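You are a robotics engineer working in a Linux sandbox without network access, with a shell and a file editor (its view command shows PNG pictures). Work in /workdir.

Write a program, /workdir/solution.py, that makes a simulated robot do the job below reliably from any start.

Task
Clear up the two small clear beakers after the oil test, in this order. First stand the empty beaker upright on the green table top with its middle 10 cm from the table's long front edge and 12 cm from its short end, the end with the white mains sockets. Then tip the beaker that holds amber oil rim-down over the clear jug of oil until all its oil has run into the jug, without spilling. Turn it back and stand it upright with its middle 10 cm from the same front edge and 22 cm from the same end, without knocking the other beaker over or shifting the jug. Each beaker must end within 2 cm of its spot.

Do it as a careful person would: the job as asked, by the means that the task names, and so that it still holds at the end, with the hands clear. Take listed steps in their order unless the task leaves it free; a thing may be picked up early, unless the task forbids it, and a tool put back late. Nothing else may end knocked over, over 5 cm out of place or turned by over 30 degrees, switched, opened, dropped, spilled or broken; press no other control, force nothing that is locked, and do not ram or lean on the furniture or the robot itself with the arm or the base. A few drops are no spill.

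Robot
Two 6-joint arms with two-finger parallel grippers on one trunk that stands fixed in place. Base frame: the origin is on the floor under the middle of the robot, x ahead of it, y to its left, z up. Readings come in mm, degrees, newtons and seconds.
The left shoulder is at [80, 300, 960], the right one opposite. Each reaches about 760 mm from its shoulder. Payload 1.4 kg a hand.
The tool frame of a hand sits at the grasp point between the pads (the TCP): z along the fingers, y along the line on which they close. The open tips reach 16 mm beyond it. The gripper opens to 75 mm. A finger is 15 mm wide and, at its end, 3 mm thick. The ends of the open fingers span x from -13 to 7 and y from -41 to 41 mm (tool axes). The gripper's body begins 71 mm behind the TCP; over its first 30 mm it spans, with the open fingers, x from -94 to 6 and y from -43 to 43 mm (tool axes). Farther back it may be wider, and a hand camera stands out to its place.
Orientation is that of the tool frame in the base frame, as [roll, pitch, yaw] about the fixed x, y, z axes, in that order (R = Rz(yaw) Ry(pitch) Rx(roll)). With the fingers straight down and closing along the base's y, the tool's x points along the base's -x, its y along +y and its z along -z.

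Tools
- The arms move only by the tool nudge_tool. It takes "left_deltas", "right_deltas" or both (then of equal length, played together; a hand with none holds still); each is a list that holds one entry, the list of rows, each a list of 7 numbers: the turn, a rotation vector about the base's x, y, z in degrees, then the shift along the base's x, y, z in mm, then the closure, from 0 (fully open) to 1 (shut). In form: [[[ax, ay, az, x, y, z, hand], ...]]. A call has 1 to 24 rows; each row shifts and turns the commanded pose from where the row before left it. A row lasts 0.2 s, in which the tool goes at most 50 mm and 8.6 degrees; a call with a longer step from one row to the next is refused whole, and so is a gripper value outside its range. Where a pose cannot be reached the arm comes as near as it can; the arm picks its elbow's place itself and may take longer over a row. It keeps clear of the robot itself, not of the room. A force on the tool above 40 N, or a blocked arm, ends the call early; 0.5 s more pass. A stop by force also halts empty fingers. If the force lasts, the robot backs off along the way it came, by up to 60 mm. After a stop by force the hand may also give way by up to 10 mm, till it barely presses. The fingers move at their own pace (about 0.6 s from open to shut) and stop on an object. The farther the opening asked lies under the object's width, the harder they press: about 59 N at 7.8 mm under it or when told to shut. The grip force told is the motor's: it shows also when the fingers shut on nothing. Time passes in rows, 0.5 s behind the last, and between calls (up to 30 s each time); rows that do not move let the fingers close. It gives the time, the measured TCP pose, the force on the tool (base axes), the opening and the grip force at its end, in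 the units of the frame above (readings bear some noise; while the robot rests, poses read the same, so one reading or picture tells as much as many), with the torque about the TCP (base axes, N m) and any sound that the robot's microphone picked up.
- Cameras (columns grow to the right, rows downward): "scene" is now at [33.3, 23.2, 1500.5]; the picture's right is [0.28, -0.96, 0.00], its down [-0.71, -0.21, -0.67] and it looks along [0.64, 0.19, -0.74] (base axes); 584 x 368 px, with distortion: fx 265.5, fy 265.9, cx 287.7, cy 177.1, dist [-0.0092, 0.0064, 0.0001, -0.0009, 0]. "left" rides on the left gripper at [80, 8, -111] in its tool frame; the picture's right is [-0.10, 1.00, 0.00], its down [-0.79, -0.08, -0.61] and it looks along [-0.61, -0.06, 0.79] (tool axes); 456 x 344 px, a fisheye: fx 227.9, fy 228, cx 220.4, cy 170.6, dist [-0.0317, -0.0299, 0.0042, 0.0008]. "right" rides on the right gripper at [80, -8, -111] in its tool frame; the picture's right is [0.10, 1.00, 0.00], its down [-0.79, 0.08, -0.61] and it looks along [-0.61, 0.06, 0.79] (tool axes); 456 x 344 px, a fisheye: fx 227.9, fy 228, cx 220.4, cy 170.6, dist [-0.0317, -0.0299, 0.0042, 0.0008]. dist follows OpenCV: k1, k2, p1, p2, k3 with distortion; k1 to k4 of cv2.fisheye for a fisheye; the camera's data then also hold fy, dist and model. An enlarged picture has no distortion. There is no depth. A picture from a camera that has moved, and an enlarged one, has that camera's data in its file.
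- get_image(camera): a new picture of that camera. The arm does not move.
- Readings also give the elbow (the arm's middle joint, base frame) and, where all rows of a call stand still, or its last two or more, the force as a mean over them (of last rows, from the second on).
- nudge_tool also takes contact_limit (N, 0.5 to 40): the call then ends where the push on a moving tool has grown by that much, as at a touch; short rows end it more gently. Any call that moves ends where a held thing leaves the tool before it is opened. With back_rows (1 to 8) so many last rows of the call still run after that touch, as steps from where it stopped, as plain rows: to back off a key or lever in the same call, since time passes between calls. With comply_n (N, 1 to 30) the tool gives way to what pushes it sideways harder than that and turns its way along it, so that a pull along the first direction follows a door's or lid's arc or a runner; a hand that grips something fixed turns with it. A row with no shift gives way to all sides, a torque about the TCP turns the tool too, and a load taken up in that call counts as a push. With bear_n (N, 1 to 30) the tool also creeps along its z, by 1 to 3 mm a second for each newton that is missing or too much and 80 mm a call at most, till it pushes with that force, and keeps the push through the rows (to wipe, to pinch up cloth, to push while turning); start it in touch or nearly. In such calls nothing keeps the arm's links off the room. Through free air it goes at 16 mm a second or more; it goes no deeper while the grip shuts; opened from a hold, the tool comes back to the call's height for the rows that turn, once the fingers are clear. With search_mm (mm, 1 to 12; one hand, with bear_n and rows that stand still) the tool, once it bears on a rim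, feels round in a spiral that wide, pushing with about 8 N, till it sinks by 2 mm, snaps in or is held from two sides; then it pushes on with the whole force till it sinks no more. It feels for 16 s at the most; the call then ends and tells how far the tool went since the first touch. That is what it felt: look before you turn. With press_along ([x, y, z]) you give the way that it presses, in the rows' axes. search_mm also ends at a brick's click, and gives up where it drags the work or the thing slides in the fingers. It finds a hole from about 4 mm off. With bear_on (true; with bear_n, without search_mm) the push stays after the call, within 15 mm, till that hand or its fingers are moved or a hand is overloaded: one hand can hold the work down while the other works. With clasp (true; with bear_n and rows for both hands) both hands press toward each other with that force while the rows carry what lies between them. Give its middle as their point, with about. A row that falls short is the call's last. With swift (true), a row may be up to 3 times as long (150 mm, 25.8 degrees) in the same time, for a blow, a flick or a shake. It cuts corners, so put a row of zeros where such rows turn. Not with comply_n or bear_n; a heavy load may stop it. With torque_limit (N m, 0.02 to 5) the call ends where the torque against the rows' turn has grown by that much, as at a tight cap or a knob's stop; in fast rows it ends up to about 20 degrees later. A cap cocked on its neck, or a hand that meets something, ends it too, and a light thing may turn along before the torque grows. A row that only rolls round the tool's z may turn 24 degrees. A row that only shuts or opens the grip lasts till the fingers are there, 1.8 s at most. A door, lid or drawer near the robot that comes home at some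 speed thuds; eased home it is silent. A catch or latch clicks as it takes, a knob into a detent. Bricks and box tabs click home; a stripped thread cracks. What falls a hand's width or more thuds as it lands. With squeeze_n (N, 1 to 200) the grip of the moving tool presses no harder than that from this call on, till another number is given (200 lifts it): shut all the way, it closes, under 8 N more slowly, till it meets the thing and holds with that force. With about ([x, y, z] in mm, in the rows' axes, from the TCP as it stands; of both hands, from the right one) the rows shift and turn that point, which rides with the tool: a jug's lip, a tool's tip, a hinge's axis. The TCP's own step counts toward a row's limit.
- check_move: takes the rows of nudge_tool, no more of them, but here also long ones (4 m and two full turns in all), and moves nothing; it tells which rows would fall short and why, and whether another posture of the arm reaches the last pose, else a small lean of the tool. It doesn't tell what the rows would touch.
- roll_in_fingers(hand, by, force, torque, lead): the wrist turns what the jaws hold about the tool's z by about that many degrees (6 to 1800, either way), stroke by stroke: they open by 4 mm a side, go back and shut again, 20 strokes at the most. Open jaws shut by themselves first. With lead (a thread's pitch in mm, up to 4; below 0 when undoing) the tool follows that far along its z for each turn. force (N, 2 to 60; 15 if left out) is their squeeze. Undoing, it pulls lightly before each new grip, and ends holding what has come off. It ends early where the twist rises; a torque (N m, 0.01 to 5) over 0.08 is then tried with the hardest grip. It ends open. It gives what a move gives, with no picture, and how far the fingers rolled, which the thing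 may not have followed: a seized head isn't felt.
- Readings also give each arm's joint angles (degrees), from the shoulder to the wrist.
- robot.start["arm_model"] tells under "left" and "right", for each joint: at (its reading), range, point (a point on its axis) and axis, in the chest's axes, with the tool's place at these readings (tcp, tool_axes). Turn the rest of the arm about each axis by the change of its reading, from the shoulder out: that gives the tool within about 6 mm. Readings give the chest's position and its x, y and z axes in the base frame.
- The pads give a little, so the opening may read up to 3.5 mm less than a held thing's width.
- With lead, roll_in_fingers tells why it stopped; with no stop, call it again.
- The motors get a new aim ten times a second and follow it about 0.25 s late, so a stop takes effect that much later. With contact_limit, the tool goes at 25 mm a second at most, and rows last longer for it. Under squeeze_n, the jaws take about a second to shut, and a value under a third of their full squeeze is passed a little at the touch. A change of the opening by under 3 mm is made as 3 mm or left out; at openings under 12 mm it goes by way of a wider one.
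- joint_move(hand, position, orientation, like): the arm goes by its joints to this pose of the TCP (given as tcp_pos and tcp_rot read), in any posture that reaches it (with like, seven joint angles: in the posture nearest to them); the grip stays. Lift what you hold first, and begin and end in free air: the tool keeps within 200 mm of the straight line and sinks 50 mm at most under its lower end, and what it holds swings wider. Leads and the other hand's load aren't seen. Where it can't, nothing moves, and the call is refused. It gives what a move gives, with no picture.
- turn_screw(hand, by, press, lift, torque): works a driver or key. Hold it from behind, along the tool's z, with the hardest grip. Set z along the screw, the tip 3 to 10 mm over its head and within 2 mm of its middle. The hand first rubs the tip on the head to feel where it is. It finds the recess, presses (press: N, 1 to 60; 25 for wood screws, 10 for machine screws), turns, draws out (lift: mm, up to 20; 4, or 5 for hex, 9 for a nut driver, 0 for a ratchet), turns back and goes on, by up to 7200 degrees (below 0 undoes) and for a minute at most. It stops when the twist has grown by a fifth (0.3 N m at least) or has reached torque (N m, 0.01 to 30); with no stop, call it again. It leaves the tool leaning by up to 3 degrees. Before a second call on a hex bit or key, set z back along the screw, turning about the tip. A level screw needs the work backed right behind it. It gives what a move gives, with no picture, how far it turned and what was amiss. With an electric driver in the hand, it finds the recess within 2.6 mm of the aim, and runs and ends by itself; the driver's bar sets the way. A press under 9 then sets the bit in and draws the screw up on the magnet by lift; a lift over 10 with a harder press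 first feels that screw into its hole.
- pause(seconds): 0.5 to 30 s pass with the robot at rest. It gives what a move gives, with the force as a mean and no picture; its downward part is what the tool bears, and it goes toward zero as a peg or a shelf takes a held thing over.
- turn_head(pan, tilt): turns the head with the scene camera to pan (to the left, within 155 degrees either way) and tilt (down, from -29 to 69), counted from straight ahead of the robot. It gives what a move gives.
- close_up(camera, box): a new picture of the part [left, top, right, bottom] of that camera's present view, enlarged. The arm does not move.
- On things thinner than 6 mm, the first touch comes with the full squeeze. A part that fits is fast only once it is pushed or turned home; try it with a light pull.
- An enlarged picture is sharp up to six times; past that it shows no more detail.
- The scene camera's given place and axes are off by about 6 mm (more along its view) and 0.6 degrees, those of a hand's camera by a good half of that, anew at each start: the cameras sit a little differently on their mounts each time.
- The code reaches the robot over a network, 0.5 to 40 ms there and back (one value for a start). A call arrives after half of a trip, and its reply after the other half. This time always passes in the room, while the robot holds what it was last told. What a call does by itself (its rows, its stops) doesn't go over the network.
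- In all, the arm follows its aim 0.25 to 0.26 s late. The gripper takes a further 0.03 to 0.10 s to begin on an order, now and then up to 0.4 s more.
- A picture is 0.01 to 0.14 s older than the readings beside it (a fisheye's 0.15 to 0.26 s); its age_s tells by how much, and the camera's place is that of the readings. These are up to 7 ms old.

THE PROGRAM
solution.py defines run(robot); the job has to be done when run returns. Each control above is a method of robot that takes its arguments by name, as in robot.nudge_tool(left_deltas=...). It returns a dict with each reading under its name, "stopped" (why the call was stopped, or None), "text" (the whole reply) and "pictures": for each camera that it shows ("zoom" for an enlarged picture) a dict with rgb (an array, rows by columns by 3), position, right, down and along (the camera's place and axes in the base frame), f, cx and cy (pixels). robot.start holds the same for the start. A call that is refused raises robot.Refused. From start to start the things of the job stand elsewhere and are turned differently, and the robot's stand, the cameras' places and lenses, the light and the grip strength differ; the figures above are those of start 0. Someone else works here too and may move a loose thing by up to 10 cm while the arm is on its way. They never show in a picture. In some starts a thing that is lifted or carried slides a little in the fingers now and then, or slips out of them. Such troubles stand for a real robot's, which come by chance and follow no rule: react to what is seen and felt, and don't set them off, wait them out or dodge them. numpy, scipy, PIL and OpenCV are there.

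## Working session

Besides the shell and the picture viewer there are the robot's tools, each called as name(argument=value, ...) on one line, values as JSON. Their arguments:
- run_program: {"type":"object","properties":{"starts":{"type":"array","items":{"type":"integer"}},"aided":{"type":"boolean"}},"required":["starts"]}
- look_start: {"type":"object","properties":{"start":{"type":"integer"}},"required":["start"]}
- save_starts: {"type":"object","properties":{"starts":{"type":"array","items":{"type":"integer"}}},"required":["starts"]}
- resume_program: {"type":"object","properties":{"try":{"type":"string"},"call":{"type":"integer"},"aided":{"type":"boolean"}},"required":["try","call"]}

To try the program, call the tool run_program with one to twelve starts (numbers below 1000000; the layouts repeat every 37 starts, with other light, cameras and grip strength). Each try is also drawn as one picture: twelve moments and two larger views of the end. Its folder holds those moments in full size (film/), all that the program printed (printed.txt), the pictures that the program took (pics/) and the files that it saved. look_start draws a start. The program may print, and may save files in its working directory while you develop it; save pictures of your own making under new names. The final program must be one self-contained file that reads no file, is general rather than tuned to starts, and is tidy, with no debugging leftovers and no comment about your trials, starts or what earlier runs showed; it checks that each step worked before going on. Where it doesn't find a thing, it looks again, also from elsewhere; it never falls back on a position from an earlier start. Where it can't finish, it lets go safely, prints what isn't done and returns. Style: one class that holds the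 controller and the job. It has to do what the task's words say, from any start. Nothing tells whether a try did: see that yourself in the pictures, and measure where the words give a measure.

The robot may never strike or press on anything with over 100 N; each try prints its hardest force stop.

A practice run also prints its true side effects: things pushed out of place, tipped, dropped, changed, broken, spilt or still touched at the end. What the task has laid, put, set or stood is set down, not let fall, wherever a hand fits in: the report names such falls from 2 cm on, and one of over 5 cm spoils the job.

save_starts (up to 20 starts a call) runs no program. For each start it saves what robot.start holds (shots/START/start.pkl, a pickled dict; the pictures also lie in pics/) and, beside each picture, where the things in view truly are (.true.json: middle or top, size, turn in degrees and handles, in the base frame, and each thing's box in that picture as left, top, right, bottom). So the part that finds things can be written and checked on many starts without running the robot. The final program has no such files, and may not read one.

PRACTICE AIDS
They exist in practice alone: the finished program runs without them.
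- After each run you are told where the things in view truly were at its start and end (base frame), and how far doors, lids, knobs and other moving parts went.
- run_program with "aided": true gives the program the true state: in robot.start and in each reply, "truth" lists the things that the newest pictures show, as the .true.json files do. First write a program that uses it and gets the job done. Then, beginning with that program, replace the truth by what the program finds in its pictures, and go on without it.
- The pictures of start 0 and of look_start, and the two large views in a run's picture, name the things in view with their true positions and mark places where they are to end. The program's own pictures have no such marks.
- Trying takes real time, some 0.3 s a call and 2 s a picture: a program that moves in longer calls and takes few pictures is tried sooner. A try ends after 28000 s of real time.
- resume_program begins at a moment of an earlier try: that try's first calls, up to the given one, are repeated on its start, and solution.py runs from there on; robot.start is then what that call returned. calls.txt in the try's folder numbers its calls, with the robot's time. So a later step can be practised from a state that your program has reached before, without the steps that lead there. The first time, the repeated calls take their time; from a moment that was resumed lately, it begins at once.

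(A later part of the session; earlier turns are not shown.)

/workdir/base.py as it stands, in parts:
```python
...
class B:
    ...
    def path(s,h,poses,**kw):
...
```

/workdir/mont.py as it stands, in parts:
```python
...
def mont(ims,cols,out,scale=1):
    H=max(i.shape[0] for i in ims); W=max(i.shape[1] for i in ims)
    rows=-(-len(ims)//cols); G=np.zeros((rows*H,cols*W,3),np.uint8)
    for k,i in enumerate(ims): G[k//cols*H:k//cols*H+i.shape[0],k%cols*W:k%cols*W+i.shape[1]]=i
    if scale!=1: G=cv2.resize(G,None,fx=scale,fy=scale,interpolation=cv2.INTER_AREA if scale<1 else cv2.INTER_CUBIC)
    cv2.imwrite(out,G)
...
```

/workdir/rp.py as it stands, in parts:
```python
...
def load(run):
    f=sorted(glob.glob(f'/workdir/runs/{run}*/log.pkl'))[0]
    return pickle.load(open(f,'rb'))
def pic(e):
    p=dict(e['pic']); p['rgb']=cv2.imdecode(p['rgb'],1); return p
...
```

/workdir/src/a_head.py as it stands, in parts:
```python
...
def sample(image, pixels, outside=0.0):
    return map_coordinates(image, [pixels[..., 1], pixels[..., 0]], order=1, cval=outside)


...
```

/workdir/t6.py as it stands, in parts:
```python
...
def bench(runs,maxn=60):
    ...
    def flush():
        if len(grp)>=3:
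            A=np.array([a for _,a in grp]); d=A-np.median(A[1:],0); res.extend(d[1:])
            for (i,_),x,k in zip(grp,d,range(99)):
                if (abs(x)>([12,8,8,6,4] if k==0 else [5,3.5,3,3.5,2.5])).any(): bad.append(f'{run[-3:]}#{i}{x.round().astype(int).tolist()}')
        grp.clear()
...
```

```bash
cd /workdir && cat dev.py rp.py t6.py t7.py t2.py kin.py mont.py; ls runs runs/011* | head -60
```

```text
# ======== dev
import pickle,time,functools,traceback
np.set_printoptions(precision=1,suppress=True,linewidth=250)
DEV=dict(log=[],txt=[],depth=0,job=None,truth=None)
def sh(x):
    if isinstance(x,dict): return '{..}'
    if isinstance(x,np.ndarray): return str(np.round(x,2 if abs(x).max()<1.01 else 1).tolist()) if x.size<=6 else f'<{x.shape}>'
    if isinstance(x,(list,tuple)): return '('+','.join(sh(y) for y in x[:6])+')'
    if isinstance(x,float): return f'{x:.2f}'
    return str(x)
def say(*a): DEV['txt'].append('  '*DEV['depth']+' '.join(sh(x) for x in a))
def truths():
    return ' '.join(f"{t['name'][0].upper()}{t['centre'][:2]} z{t['foot_top_z']} t{t['tilt']}" for t in DEV['truth'] or [] if 'beaker' in t['name'] or 'jug' in t['name'])
class Proxy:
    def __init__(s,r): s.r=r; s.start=r.start; s.Refused=r.Refused
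    def __getattr__(s,n):
        def f(**k):
            r=getattr(s.r,n)(**k); j=DEV['job']
            if r.get('pictures'):
                DEV['truth']=r.get('truth')
                for c,p in r['pictures'].items():
                    q=dict(p); q['rgb']=cv2.imencode('.png',p['rgb'])[1]
                    DEV['log'].append(dict(cam=k.get('camera'),kind=c,pic=q,truth=r.get('truth'),ctx=list(DEV['stack']),state={a:b for a,b in j.state.items() if a not in('pictures','truth','text')},
                       me=pickle.loads(pickle.dumps({a:getattr(j,a) for a in('offset','trim','corner','edges','places','holder','held','grasp')})),eyes={h:{a:b for a,b in e.items() if a!='rgb'} for h,e in j.eyes.items()}))
                    say('#',len(DEV['log'])-1,k.get('camera'),truths())
            if r.get('stopped') or 'sound' in r.get('text',''): say('!!',r.get('stopped'),[l for l in r['text'].split('\n') if 'sound' in l])
            if n=='nudge_tool':
                h='left' if 'left_deltas' in k else 'right'; d=np.array(k[h+'_deltas'][0])
                say('.',h[0],len(d),d[:,3:6].sum(0),'->',np.array(r[h+'_tcp_pos']),'op',r[h+'_opening'],'F',np.array(r[h+'_wrist_force']),'t',r['clock'])
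            return r
        return f
DEV['stack']=[]
def trace(n):
    g=getattr(BeakerJob,n)
    def f(s,*a,**k):
        say('>',n,*a); DEV['depth']+=1; DEV['stack'].append(n); t=time.process_time()
        try: r=g(s,*a,**k)
        except Exception as e: say('RAISE',repr(e)); raise
        finally: DEV['depth']-=1; DEV['stack'].pop()
        x=''
        if n=='locate_hand': x=sh(s.offset[a[0]])+' trim '+sh(turn_between(np.eye(3),s.trim[a[0]]))
        if n=='adjust_eye': x=sh(s.eyes[a[0]]['position'])+sh(s.eye_quality[a[0]])
        if n=='check_grasp': x=sh(s.grasp)
        if n in('survey','anything_moved'): x=' '.join(k[0]+sh(p[:2])+sh(s.from_edges(p)) for k,p in s.places.items())+' corner '+sh(s.corner)
        if n=='route': r0=r; say('<',n,*r0); return r
        if n=='vessels': say('<',n,*[f'{sh(p[:2])}{b:.2f}/{c:.2f}' for p,b,c in r]); return r
        if r is not None or x: say('<',n,r,x,f'{time.process_time()-t:.1f}s')
        return r
    setattr(BeakerJob,n,f)
for n in 'park pick_up pour set_down touch_down survey anything_moved locate_hand adjust_eye check_grasp route plan_pour find_table exact_corner best_hand vessels'.split(): trace(n)
_reach=BeakerJob.reach
def reach(s,h,*a):
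    _reach(s,h,*a)
    if DEV['stack'][-1:]==['pour'] and abs((s.pose(h)[1]@s.grasp[1])[2])<.9: peek(s,h)
def peek(s,h):
    DEV['stack'].append('peek'); s.robot.get_image(camera=h); s.enlarge('scene',s.view,[s.places['jug']+d for d in([-130,0,0],[0,160,250],[0,-160,250],[130,0,300])],2); DEV['stack'].pop()
    P,R=s.pose(h); t=[t for t in DEV['truth'] or [] if t['name']=='spray beaker']; jg=[t for t in DEV['truth'] or [] if t['name']=='oil jug']
    if t and jg:
        a=R@s.grasp[1]; J=np.array(jg[0]['centre'])-14*level(float(jg[0]['yaw'])); J[2]=800
        say('PEEK tilt',float(np.degrees(np.arccos(a[2]))),t[0]['tilt'],'true-plan',(np.array(t[0]['centre'])-J)-(s.held_foot()+40*a-s.places['jug']),'dir',unit(a*[1,1,0]))
BeakerJob.reach=reach
def pause(s,seconds):
    j=DEV['job']; peek(j,j.holder); r=s.r.pause(seconds=seconds); peek(j,j.holder); return r
Proxy.pause=pause
def run(robot):
    j=DEV['job']=BeakerJob(Proxy(robot))
    try: j.run()
    except Exception: print(traceback.format_exc()[-900:])
    open('dev.txt','w').write('\n'.join(DEV['txt'])+'\n'); pickle.dump(DEV['log'],open('log.pkl','wb'))
import pickle,time,sys,glob
exec(''.join(open(f).read() for f in sorted(glob.glob('/workdir/src/[a-f]_*.py'))))
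from mont import mont
from kin import layout
np.set_printoptions(precision=1,suppress=True,linewidth=220)
def load(run):
    f=sorted(glob.glob(f'/workdir/runs/{run}*/log.pkl'))[0]
    return pickle.load(open(f,'rb'))
def pic(e):
    p=dict(e['pic']); p['rgb']=cv2.imdecode(p['rgb'],1); return p
def job(e):
    j=BeakerJob.__new__(BeakerJob); j.__dict__.update(pickle.loads(pickle.dumps(e['me']))); j.state=e['state']; j.eyes=pickle.loads(pickle.dumps(e['eyes']))
    j.enlarge=lambda *a:pic(e); return j
def tr(e,k): return next((t for t in e['truth'] or [] if t['name'].startswith(k)),None)
def dots(im,px,col,sc=1):
    for x,y in px.reshape(-1,2): cv2.circle(im,(int((x+.5)*sc*16-8),int((y+.5)*sc*16-8)),16,col,-1,cv2.LINE_AA,4)
def handfit(e):
    j=job(e); h=e['cam']
    if 'locate_hand' in e['ctx']:
        P,R=j.pose(h); n=min((EMPTY,OILED),key=lambda n:np.linalg.norm(j.places[n]-P-100*R[:,2]*(P[2]>880)))
        a=((j.places[n]-P)@R,UP@R,[45. if P[2]>880 else 15.]*3+[2,2])
    else: a=(*j.grasp,(9,.5,20,24,.3))
    return j,h,a,j.sight_beaker(h,*a)
def showhand(es,cols=4,sc=.85):
    ims=[]
    for e in es:
        j,h,a,r=handfit(e); p=j.hand_picture(h,None,0); im=p['rgb'][...,::-1].copy()
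        if r: dots(im,project(p,outline(p['position'],r[0],BEAKER,r[1],14)[0]),(0,0,255))
        ims.append(im[::-1,::-1])
    mont(ims,cols,'/workdir/pics/m.png',sc)
import rp
from rp import *
g=rp.fit_edges; last={}
def spy(*a,**k):
    r=g(*a,**k); last['seen']=r[1]; return r
rp.fit_edges=spy
R35=stance_pose([0,0,0,0,35.])[1]
def bench(runs,maxn=60):
  bad=[];res=[];held=[];sh=[]
  for run in runs:
    L=load(run); grp=[]
    def flush():
        if len(grp)>=3:
            A=np.array([a for _,a in grp]); d=A-np.median(A[1:],0); res.extend(d[1:])
            for (i,_),x,k in zip(grp,d,range(99)):
                if (abs(x)>([12,8,8,6,4] if k==0 else [5,3.5,3,3.5,2.5])).any(): bad.append(f'{run[-3:]}#{i}{x.round().astype(int).tolist()}')
        grp.clear()
    for i,e in enumerate(L[:maxn]):
        c=e['ctx'][-1] if e['ctx'] else ''
        if c not in('locate_hand','check_grasp'): flush(); continue
        j,h,a,r=handfit(e); s=last['seen'].reshape(3,-1).mean(1); sh.append(s)
        if r is None: bad.append(f'{run[-3:]}#{i}{c[0]}None{s.round(1).tolist()}'); continue
        if c=='locate_hand':
            P,R=j.reading(h); ts=[t for t in(tr(e,'grad'),tr(e,'spray')) if t]
            if not ts: continue
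            t=min(ts,key=lambda t:np.linalg.norm(np.array(t['centre'])-P-R@r[0]))
            d=P+R@r[0]-[*t['centre'][:2],800]; hd=unit(R[:,2]*[1,1,0]); F=np.array([hd,np.cross(UP,hd),UP])
            grp.append((i,np.r_[F@d,np.degrees(F@R@r[1])[:2]]))
        else:
            x=np.r_[R35@r[0]+[0,0,45],np.degrees(R35@r[1])[0]]; held.append(x)
            if abs(x).max()>6: bad.append(f'{run[-3:]}#{i}H{x.round().astype(int).tolist()}')
    flush()
  print(len(sh),'pics; rms',np.sqrt((np.array(res)**2).mean(0)),'held',np.mean(held,0),np.std(held,0),'shares',np.percentile(sh,10,axis=0)); print(' '.join(bad))
if __name__=='__main__': bench([f[5:] for p in sys.argv[1:] for f in sorted(glob.glob(f'runs/{p}*'))],45)
import rp
from rp import *
g=rp.fit_edges; last={}
def spy(p,s,m,guess,*a):
    r=g(p,s,m,guess,*a); last.update(seen=r[1],px=project(p,m(r[0])[0]),p=p); return r
rp.fit_edges=spy
ims=[]; cache={}
for a in sys.argv[1:]:
    run,i=a.split('#'); L=cache.setdefault(run,None) or load(run if '_' in run or len(run)==3 else '*_start'+run); cache[run]=L
    j,h,_,r=handfit(L[int(i)]); im=last['p']['rgb'][...,::-1].copy(); px=last['px']
    c=(px.min(0)+px.max(0))/2; w=np.ptp(px[:,0])*.72; sc=380/(2*w)
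    M=np.array([[sc,0,190-sc*c[0]],[0,sc,130-sc*c[1]]]); im=cv2.warpAffine(im,M,(380,270),flags=cv2.INTER_CUBIC); q=px*sc+M[:,2]
    dots(im,q[last['seen']],(0,0,255)); dots(im,q[~last['seen']],(255,0,0)); im=im[::-1,::-1].copy(); cv2.putText(im,a,(3,262),0,.5,(0,255,255),1); ims.append(im)
mont(ims,4,'pics/m.png',1)
import pickle,time,sys,glob
exec(''.join(open(f).read() for f in sorted(glob.glob('src/[a-e]_*.py'))))
from kin import layout,ik
np.set_printoptions(precision=2,suppress=True,linewidth=220)
class Rb: start=pickle.load(open('shots/0/start.pkl','rb'))
for s in range(37):
    T=layout(s); j=BeakerJob(Rb); j.corner=T['corner']; j.edges=np.array([T['u'],T['v']])
    hd=level(T['jyaw']); j.places={'empty beaker':T['G'],'oil beaker':T['S'],'jug':T['J']+6*hd}
    out=f'{s:2d}'
    def bh(h,n,p):
        st,a=j.best_heading(h,n,p)
        P,R=stance_pose([j.stance_at(p,a,b,u) for b,u in(*APPROACH,(0,0))]); M=P[:,None]+HAND[:,:3]@R.transpose(0,2,1)
        d=(np.maximum(np.linalg.norm((M-j.places['jug']-88*hd)[...,:2],axis=-1)-14,M[...,2]-940)-HAND[:,3]).min()
        return f' {h[0]}{min(st,99):5.2f}@{a:4.0f}'+(f'!{d:.0f}' if d<25 and st<2 else '')
    out+=' G'+bh('right','empty beaker',T['G'])+bh('right','empty beaker',T['gG']); j.places['empty beaker']=T['gG']
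    out+=' S'+bh('left','oil beaker',T['S'])+bh('left','oil beaker',T['gS'])
    R=stance_pose([0,0,0,0,35.])[1]; g=(-45*UP@R,UP@R); t=time.time()
    c,P,A=j.plan_pour('left',g); lw=j.leeway('left',P,A)
    hdg=lambda A:np.degrees(np.arctan2(-A[0,1],A[1,1]))
    lipz=(P[-1]+A[-1]@(g[0]+78*g[1]))[2]-945
    out+=f' pour {c:.2f} tilt {5*len(P)-5} lw {lw.min():.0f} h0 {hdg(A[0]):.0f} rimz {lipz:.0f} R {min(99,j.plan_pour("right",g)[0]):.1f}'
    print(out)
print(time.time()-t)
import numpy as np, json, pickle
from base import *
def ik(side,P,R):
    """P (...,3), R (...,3,3) -> joints (...,6), stretch"""
    x,y,z=R[...,0],R[...,1],R[...,2]
    W=P-44.2*x-166.3*z-np.array([60,300*side,960])
    q1=np.arctan2(W[...,1],W[...,0]); e=np.stack([np.cos(q1),np.sin(q1),0*q1],-1); n=np.stack([-np.sin(q1),np.cos(q1),0*q1],-1)
    zn=(z*n).sum(-1); b=np.arcsin(np.clip(zn,-1,1))
    l=(z-zn[...,None]*n); l/=np.linalg.norm(l,axis=-1,keepdims=True)
    A=np.arctan2((l*e).sum(-1),l[...,2])%(2*np.pi)
    m=np.cross(l,n)
    q6=np.arctan2((m*y).sum(-1),-(m*x).sum(-1))
    r=np.hypot(W[...,0],W[...,1])-20-74*np.sin(A); h=W[...,2]-74*np.cos(A)
    d=np.hypot(r,h)
    g=np.arccos(np.clip((d*d-264**2-252.2**2)/(2*264*252.2),-1,1))
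    q2=np.arctan2(r,h)-np.arctan2(252.2*np.sin(g),264+252.2*np.cos(g))
    q3=g+np.radians(13.76); q4=A-q2-q3
    return np.degrees(np.stack([q1,q2,q3,q4,b,q6],-1)),d
def margin(q,d):
    return np.minimum.reduce([q[...,1]+88,118-q[...,1],175-q[...,2],88-abs(q[...,3]),88-abs(q[...,4]),118-abs(q[...,5]),(516-d)/2])
def layout(i):
    T={}
    for c in ('left','right','scene'):
        for t in json.load(open(f'/workdir/shots/{i%37}/pics/000_{c}.true.json'))['things']: T[t['name']]=t
    t=T['green table top']; a=np.radians(t['yaw']); u=-np.array([np.cos(a),np.sin(a),0]); v=np.array([u[1],-u[0],0])
    c=np.array(t['top'])-370*u-120*v
    j=T['oil jug']; a=np.radians(j['yaw'])
    f=lambda p:np.array([p[0],p[1],800.])
    return dict(G=f(T['graduated beaker']['centre']),S=f(T['spray beaker']['centre']),J=f(j['centre'])-20*np.array([np.cos(a),np.sin(a),0]),jyaw=j['yaw'],corner=c,u=u,v=v,gG=c+120*u+100*v,gS=c+220*u+100*v)
if __name__=='__main__':
    for P,R in [([480,-100,1080],toolR(20,30)),([480,-100,1080],toolR(20,0,90)),([450,0,1100],toolR(80,0,45))]:
        print(ik(-1,np.array(P,float),R))
    th=35
    def up(side,P,psi): return margin(*ik(side,P+[0,0,45],np.array([toolR(a,th) for a in psi])))
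    psi=np.arange(-120,121,5)
    RS=np.array([toolR(a,th) for a in psi]); 
    for i in range(37):
        L=layout(i); out=f'{i:2d} '
        for side in(1,-1):
            out+='  L ' if side>0 else '  R '
            for k in('G','gG','S','gS'):
                m=margin(*ik(side,L[k]+[0,0,55],RS)); ok=psi[m>6]
                out+=f'{k}[{ok.min():4d},{ok.max():4d}] ' if len(ok) else f'{k}[   -,   -] '
            for lams in((50,-50),(70,-70)):
                best=0
                for lam in lams:
                    d=np.array([np.cos(np.radians(lam)),np.sin(np.radians(lam)),0]); ax=np.cross([0,0,1],d)
                    lip=35*d+[0,0,35]; Z=Rot.from_euler('z',np.arange(-180,180,5),degrees=True).as_matrix()
                    reach=np.ones(len(Z),bool)
                    for phi in range(30,181,5):
                        B=Z@rv(ax*phi); R=B@toolR(0,th)
                        P=L['J']+[0,0,145+max(80*np.cos(np.radians(phi))+20,45,45+(phi-90)*1.2)]-B@lip-15*Z@d
                        ok=margin(*ik(side,P,R))>6
                        reach=(reach|np.roll(reach,1)|np.roll(reach,-1))&ok
                        if not reach.any(): break
                        if phi>abs(best): best=phi*np.sign(lam)
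                out+=f'{best:5d}'
        print(out)
import cv2,numpy as np,sys,glob
def mont(ims,cols,out,scale=1):
    H=max(i.shape[0] for i in ims); W=max(i.shape[1] for i in ims)
    rows=-(-len(ims)//cols); G=np.zeros((rows*H,cols*W,3),np.uint8)
    for k,i in enumerate(ims): G[k//cols*H:k//cols*H+i.shape[0],k%cols*W:k%cols*W+i.shape[1]]=i
    if scale!=1: G=cv2.resize(G,None,fx=scale,fy=scale,interpolation=cv2.INTER_AREA if scale<1 else cv2.INTER_CUBIC)
    cv2.imwrite(out,G)
if __name__=='__main__':
    cols=int(sys.argv[1]); sc=float(sys.argv[2]); fs=sys.argv[3:]
    ims=[]
    for f in fs:
        i=cv2.imread(f); cv2.putText(i,f.split('/')[-1][:-4],(4,14),0,.45,(0,255,255),1); ims.append(i)
    mont(ims,cols,'pics/m.png',sc)
runs:
002_start1
004_start2
005_start2
006_start2
007_start2
008_start0
008_start1
008_start12
008_start13
008_start15
008_start18
008_start3
008_start32
008_start5
008_start6
008_start7
008_start8
009_start2
010_start2
011_start37
011_start44
011_start45
011_start50
011_start56
011_start62
011_start67
011_start71

runs/011_start37:
calls.txt
dev.txt
film
film.png
log.pkl
pics
printed.txt
solution.py

runs/011_start44:
calls.txt
dev.txt
film
film.png
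log.pkl
pics
printed.txt
solution.py

runs/011_start45:
calls.txt
dev.txt
film
film.png
log.pkl
pics
printed.txt
solution.py

runs/011_start50:
```

```bash
cd /workdir && cat > t8.py <<'E'
from rp import *
ims=[]; cache={}
for a in sys.argv[1:]:
    run,i=a.split('#'); L=cache.get(run) or load(run if '_' in run or len(run)==3 else '*_start'+run); cache[run]=L
    e=L[int(i)]; im=pic(e)['rgb'][::-1,::-1,::-1].copy(); im=cv2.resize(im,(480,int(480*im.shape[0]/im.shape[1])))[:400]
    cv2.putText(im,a+' '+e['ctx'][-1],(3,14),0,.5,(0,255,255),1); ims.append(im)
mont(ims,4,'pics/m.png',1)
E
python3 - <<'E'
import sys; sys.path.insert(0,'/workdir')
from rp import *
for r in ['011_start50','011_start37','011_start62']:
    L=load(r); print(r,' '.join(f"{i}:{e['ctx'][-1][:3] if e['ctx'] else ''}" for i,e in enumerate(L[:45])), L[8]['pic'].keys(), pic(L[8])['rgb'].shape)
E
python3 t8.py 50#6 50#7 50#8 50#9 50#15 50#21 56#13 62#13 37#12 37#16 62#25 71#25
```

```text
011_start50 0:fin 1:fin 2:sur 3:sur 4:sur 5:any 6:adj 7:loc 8:loc 9:loc 10:loc 11:loc 12:che 13:any 14:che 15:che 16:sur 17:sur 18:sur 19:any 20:adj 21:loc 22:sur 23:sur 24:sur 25:any 26:adj 27:loc 28:sur 29:sur 30:sur 31:any 32:adj 33:loc 34:loc 35:sur 36:sur 37:sur 38:any 39:adj 40:loc 41:loc 42:loc 43:loc 44:loc dict_keys(['position', 'right', 'down', 'along', 'f', 'cx', 'cy', 'age_s', 'rgb']) (456, 456, 3)
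011_start37 0:fin 1:fin 2:sur 3:sur 4:sur 5:any 6:sur 7:sur 8:sur 9:any 10:adj 11:loc 12:loc 13:sur 14:sur 15:sur 16:any 17:adj 18:loc 19:loc 20:sur 21:sur 22:sur 23:any 24:adj 25:loc 26:sur 27:sur 28:sur 29:any 30:adj 31:loc 32:sur 33:sur 34:sur 35:any 36:adj 37:loc 38:sur 39:sur 40:sur 41:any 42:adj 43:loc 44:sur dict_keys(['position', 'right', 'down', 'along', 'f', 'cx', 'cy', 'age_s', 'rgb']) (372, 584, 3)
011_start62 0:fin 1:fin 2:sur 3:sur 4:sur 5:any 6:adj 7:loc 8:loc 9:loc 10:loc 11:che 12:any 13:che 14:che 15:sur 16:sur 17:sur 18:any 19:adj 20:sur 21:sur 22:sur 23:any 24:adj 25:loc 26:loc 27:loc 28:loc 29:loc 30:che 31:any 32:any 33:pee 34:pee 35:pee 36:pee 37:pee 38:pee 39:any 40:che 41:che 42:sur 43:sur 44:sur dict_keys(['position', 'right', 'down', 'along', 'f', 'cx', 'cy', 'age_s', 'rgb']) (456, 456, 3)
```

View /workdir/pics/m.png

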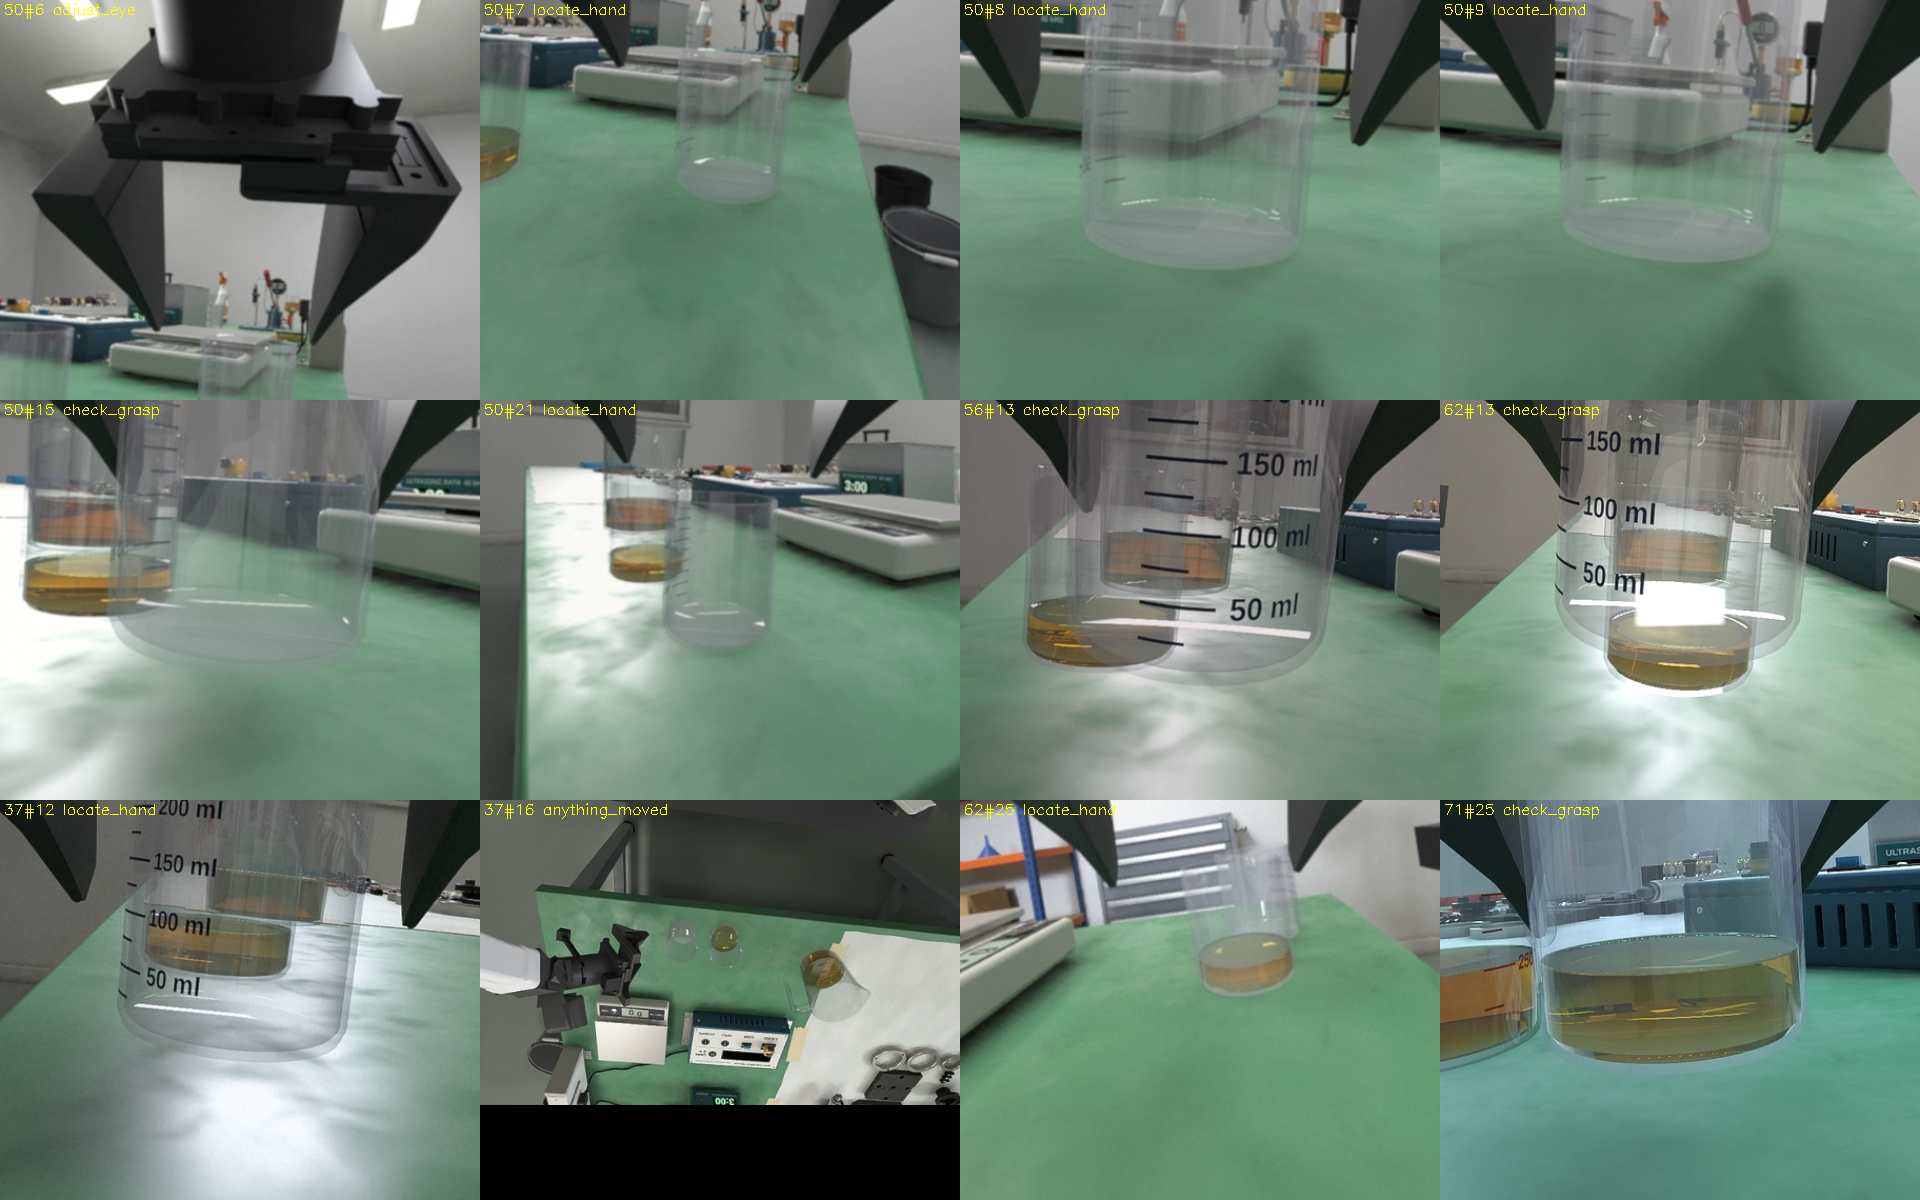

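```bash
cd /workdir && cat > t9.py <<'E'
from rp import *
import matplotlib; matplotlib.use('Agg')
E
python3 -c "import matplotlib" 2>&1 | tail -1
cat > t9.py <<'E'
from rp import *
ims=[]
for a,rows in (('50#8',(150,200,240)),('50#15',(150,215,250)),('37#12',(150,200,230)),('62#13',(100,170,200)),('71#25',(100,170,230))):
    run,i=a.split('#'); e=load('*_start'+run)[int(i)]; im=pic(e)['rgb'][::-1,::-1].copy(); im=cv2.resize(im,(480,int(480*im.shape[0]/im.shape[1])))
    for r in rows:
        prof=im[r-3:r+4].astype(float).mean(0); G=np.full((256,480,3),255,np.uint8)
        G[:7]=im[r-3:r+4,:,::-1]
        for c,col in enumerate(((0,0,255),(0,160,0),(255,0,0))):
            cv2.polylines(G,[np.c_[np.arange(480),255-prof[:,c]].astype(np.int32)],False,col,1,cv2.LINE_AA)
        cv2.putText(G,f'{a} row {r}',(3,250),0,.5,(0,0,0),1); ims.append(G)
mont(ims,3,'pics/m.png',1)
E
python3 t9.py
```

```text
ModuleNotFoundError: No module named 'matplotlib'
```

View /workdir/pics/m.png

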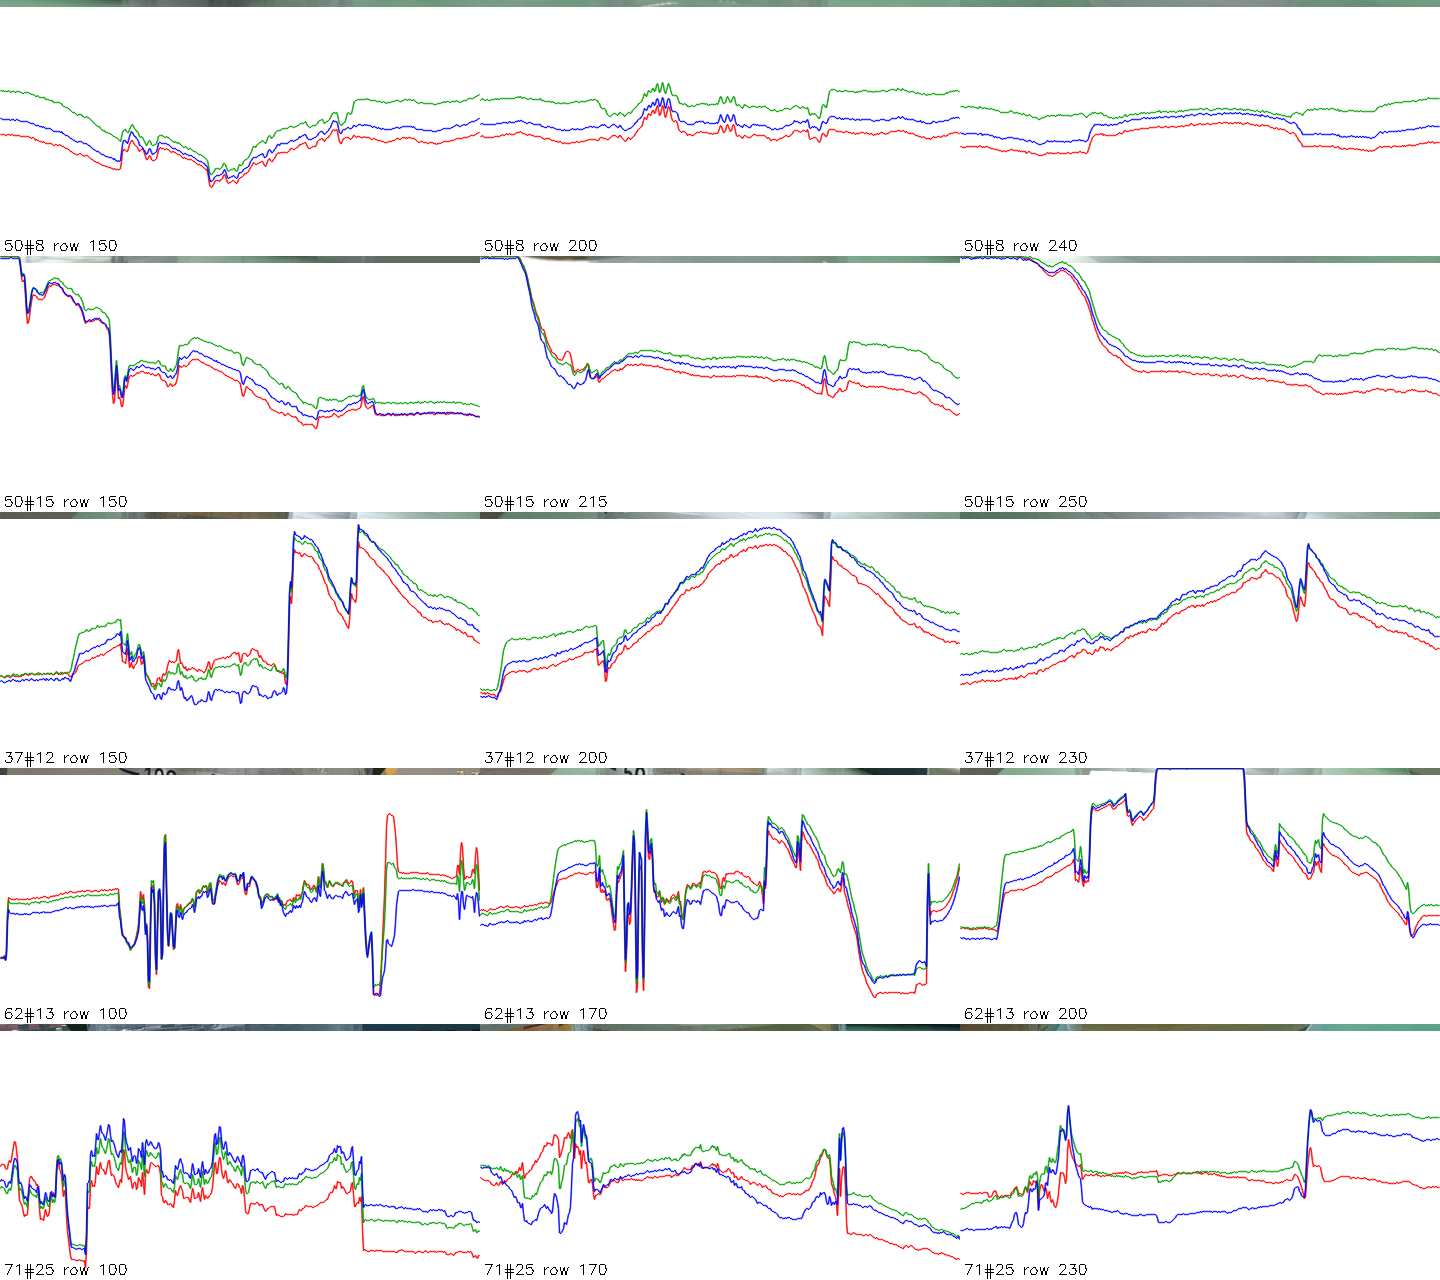

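```bash
cd /workdir && cp src/a_head.py /tmp/a_head_old.py && cat > t10.py <<'E'
import t6,rp
from rp import *
def mk(k,s,s2,d,far,bl,wr):
    def wall_sensor(picture,distance):
        scale=picture['f']/distance
        im=cv2.GaussianBlur(picture['rgb'].astype(np.float32),(0,0),bl*scale)
        f=im@np.array([-k*wr,1,-k*(1-wr)],np.float32)/np.median(im[...,1])
        def sense(px,n):
            a,b,c=(sample(f,px+scale*mm*n) for mm in(-d,d,far))
            step=b-a
            return step/np.hypot(step,s)/(1+((c-b)/s2)**2)
        return sense
    return wall_sensor
runs=[f[5:] for p in('010','011') for f in sorted(glob.glob(f'runs/{p}*'))]
for a in eval(sys.argv[1]):
    rp.wall_sensor=mk(*a); print(a); t6.bench(runs,45); sys.stdout.flush()
E
time python3 t10.py "[(.7,.04,.06,.7,3,.35,.5),(.8,.04,.06,.7,3,.35,.7)]" > /tmp/o1 & time python3 t10.py "[(.7,.04,1,.7,3,.35,.5),(.85,.03,.04,.7,3,.35,.7)]" > /tmp/o2; wait; cat /tmp/o1 /tmp/o2
```

```text
(0.7, 0.04, 0.06, 0.7, 3, 0.35, 0.5)
145 pics; rms [5.2 1.2 2.1 0.7 0.5] held [ 0.   0.1  1.9 -2.4] [2.6 0.4 3.8 4.5] shares [0.5 0.2 0.2]
rt2#8lNone[0.5, 0.2, 0.5] rt2#9lNone[0.6, 0.2, 0.5] rt2#10lNone[0.3, 0.0, 0.6] rt2#11lNone[0.3, 0.1, 0.2] rt2#12lNone[0.6, 0.3, 0.6] rt2#13lNone[0.4, 0.0, 0.3] rt2#16cNone[0.4, 0.7, 0.2] rt2#23[-9, 0, 3, -2, -1] rt2#38lNone[0.4, 1.0, 0.6] t37#19lNone[0.4, 1.0, 0.2] t37#25lNone[0.6, 1.0, 1.0] t37#31lNone[0.6, 1.0, 1.0] t37#37lNone[0.6, 1.0, 0.8] t44#10lNone[0.6, 0.5, 0.6] t44#8[1, -1, -3, 1, 0] t44#9[9, 1, -3, 1, 1] t44#24lNone[0.5, 0.4, 0.2] t45#9lNone[0.6, 0.7, 0.0] t45#20lNone[0.5, 1.0, 1.0] t45#22[8, -1, -3, 0, 0] t45#23[-8, 1, 3, 0, 0] t45#34H[4, 0, 10, -15] t45#35H[5, 1, 14, -20] t45#41lNone[0.6, 1.0, 1.0] t50#7lNone[0.5, 1.0, 1.0] t50#8lNone[0.6, 1.0, 0.5] t50#9lNone[0.5, 0.9,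 0.4] t50#10lNone[0.6, 0.8, 0.4] t50#34lNone[0.0, 0.0, 0.2] t50#40lNone[0.6, 1.0, 0.8] t50#42lNone[0.4, 0.8, 0.7] t50#43lNone[0.4, 0.7, 0.6] t56#7lNone[0.6, 0.6, 1.0] t56#13H[3, 0, 2, -7] t56#14H[2, 0, 2, -7] t56#21[3, 2, -4, 0, 0] t56#23[-9, 1, 3, 0, -1] t56#36H[0, 0, 8, -10] t62#13cNone[0.4, 0.4, 0.6] t62#27lNone[0.6, 0.8, 0.7] t62#29lNone[0.6, 0.7, 0.6] t67#8lNone[0.5, 0.6, 0.8] t67#10lNone[0.5, 0.6, 0.6] t67#13cNone[0.4, 0.8, 0.1] t67#14cNone[0.5, 0.6, 0.1] t67#21lNone[0.6, 0.6, 0.2] t67#22[22, -4, -7, 0, 1] t67#24[-7, 0, 3, -1, -1] t71#8[0, 4, 0, 1, 0] t71#9[-9, 1, 2, 0, 0] t71#23[8, 0, 0, 0, 0] t71#24[-7, 2, 4, 0, 0] t71#35H[-4, 1, 8, -5] t71#36H[-1, 0, 10, -7] t71#42lNone[0.4, 0.8, 1.0]
(0.8, 0.04, 0.06, 0.7, 3, 0.35, 0.7)
145 pics; rms [3.8 1.1 1.1 0.6 0.4] held [-0.6  0.1  1.2 -1.5] [3.4 0.4 3.  3.9] shares [0.6 0.3 0.2]
rt2#8lNone[0.6, 0.2, 0.4] rt2#9lNone[0.6, 0.2, 0.5] rt2#7[4, 4, -2, 7, -1] rt2#16cNone[0.4, 0.8, 0.3] rt2#23[-12, 1, 1, -2, -1] rt2#24[0, 0, -3, 1, 0] t37#11lNone[0.6, 0.2, 1.0] t37#18lNone[0.4, 1.0, 1.0] t37#19lNone[0.4, 1.0, 0.2] t37#25lNone[0.6, 1.0, 0.9] t37#31lNone[0.5, 1.0, 1.0] t44#24lNone[0.6, 0.5, 0.2] t45#9[7, -2, -1, 0, -1] t45#23lNone[0.6, 0.7, 0.6] t45#34H[4, 0, 9, -14] t45#35H[8, 0, 8, -15] t50#14H[-7, 1, 0, 1] t50#34lNone[0.0, 0.0, 0.2] t56#13H[2, 0, 2, -8] t56#14cNone[0.6, 0.6, 0.1] t62#13cNone[0.4, 0.4, 0.6] t62#14H[5, 0, 5, -6] t62#25[4, -2, 4, 3, -5] t67#8lNone[0.6, 0.6, 0.8] t67#13H[-9, 1, 6, -3] t67#22[23, -4, -6, 1, 1] t67#24[5, -1, 0, 0, -1] t71#8[0, 4, 0, 1, 0] t71#9[-9, 1, 1, 0, -1] t71#21lNone[0.6, 1.0, 1.0] t71#35H[-4, 1, 8, -5] t71#43[5, 2, -1, 0, 0] t71#44[-5, -2, 1, 0, 0]
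(0.7, 0.04, 1, 0.7, 3, 0.35, 0.5)
145 pics; rms [3.3 1.1 1.4 0.7 0.4] held [ 0.6  0.   2.4 -3.1] [3.5 0.4 3.7 4.5] shares [0.5 0.3 0.2]
rt2#8lNone[0.6, 0.2, 0.4] rt2#9lNone[0.4, 0.0, 0.6] rt2#10lNone[0.5, 0.0, 0.3] rt2#11lNone[0.4, 0.2, 0.4] rt2#13lNone[0.2, 0.0, 0.5] rt2#16cNone[0.6, 0.8, 0.4] rt2#23[-6, -2, 3, -3, 1] rt2#30H[-10, -1, 6, -3] rt2#37[1, 0, -3, -2, 1] t37#11lNone[0.4, 0.9, 0.6] t37#19lNone[0.4, 1.0, 0.2] t37#37lNone[0.6, 0.4, 0.9] t44#8[1, -1, -3, 1, 0] t44#9[-6, 0, 1, 0, 1] t44#24lNone[0.5, 0.4, 0.5] t44#23[-12, 1, -2, -2, -3] t45#24H[8, 0, -1, -1] t45#34H[4, 0, 10, -16] t45#35H[6, 0, 14, -20] t45#41lNone[0.4, 0.4, 0.8] t50#7lNone[0.6, 1.0, 1.0] t50#15cNone[0.5, 0.2, 0.7] t50#34lNone[0.1, 0.0, 0.2] t50#42lNone[0.6, 0.8, 0.6] t56#13H[3, 0, 2, -9] t56#14H[2, 0, 2, -8] t56#20[13, -1, -12, 0, -1] t56#22[-14, 3, 5, 0, 0] t56#24[8, -1, -3, 1, 0] t62#13cNone[0.5, 0.5, 0.4] t62#30H[8, -1, -2, 1] t62#25[1, -1, 5, 2, -4] t62#41cNone[0.6, 0.8, 1.0] t67#8lNone[0.6, 0.4, 0.8] t67#10lNone[0.6, 0.6, 0.8] t67#13cNone[0.6, 0.8, 0.1] t67#14cNone[0.5, 0.6, 0.1] t67#26cNone[0.6, 0.3, 0.4] t67#23[-6, 1, 2, 0, 0] t71#11lNone[0.3, 0.8, 0.4] t71#12H[0, 0, 6, -6] t71#9[-9, 0, 1, 0, -1] t71#25cNone[0.4, 0.2, 0.4] t71#35cNone[0.6, 0.0, 0.2] t71#36H[-1, 0, 10, -6] t71#42lNone[0.6, 1.0, 1.0] t71#44lNone[0.4, 0.3, 0.5]
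(0.85, 0.03, 0.04, 0.7, 3, 0.35, 0.7)
145 pics; rms [3.1 1.2 0.9 0.6 0.3] held [-0.4  0.1  1.1 -1.4] [3.6 0.4 2.8 3.9] shares [0.7 0.4 0.3]
rt2#8lNone[0.4, 0.4, 0.0] rt2#9lNone[0.6, 0.7, 0.5] rt2#10lNone[0.6, 0.8, 0.5] rt2#11lNone[0.6, 0.6, 0.5] rt2#12lNone[0.6, 0.7, 0.6] rt2#16H[6, 1, 1, 0] rt2#23lNone[0.5, 0.8, 0.6] rt2#30H[-10, 0, 1, 1] t37#19lNone[0.4, 1.0, 0.2] t37#25lNone[0.6, 1.0, 0.9] t37#37lNone[0.6, 1.0, 1.0] t45#34H[6, -1, 7, -12] t45#35H[7, 0, 8, -14] t50#34lNone[0.0, 0.6, 0.0] t56#13H[2, 0, 2, -8] t56#14H[2, 0, 3, -9] t62#7[38, -4, -18, 1, 3] t62#10[8, 3, -2, -1, 0] t62#13cNone[0.2, 0.4, 0.6] t62#14H[5, 0, 6, -7] t62#25[-2, -1, 6, 3, -4] t67#26H[-6, 0, 2, 0] t67#22[13, -5, -3, 0, 0] t67#23[17, 2, -4, 0, 1] t71#8[0, 4, 0, 1, 0] t71#9[-9, 1, 2, 0, -1] t71#35H[-4, 1, 8, -4]
real	0m50.398s
user	0m47.550s
sys	0m1.943s

real	0m50.851s
user	1m35.065s
sys	0m3.973s
```

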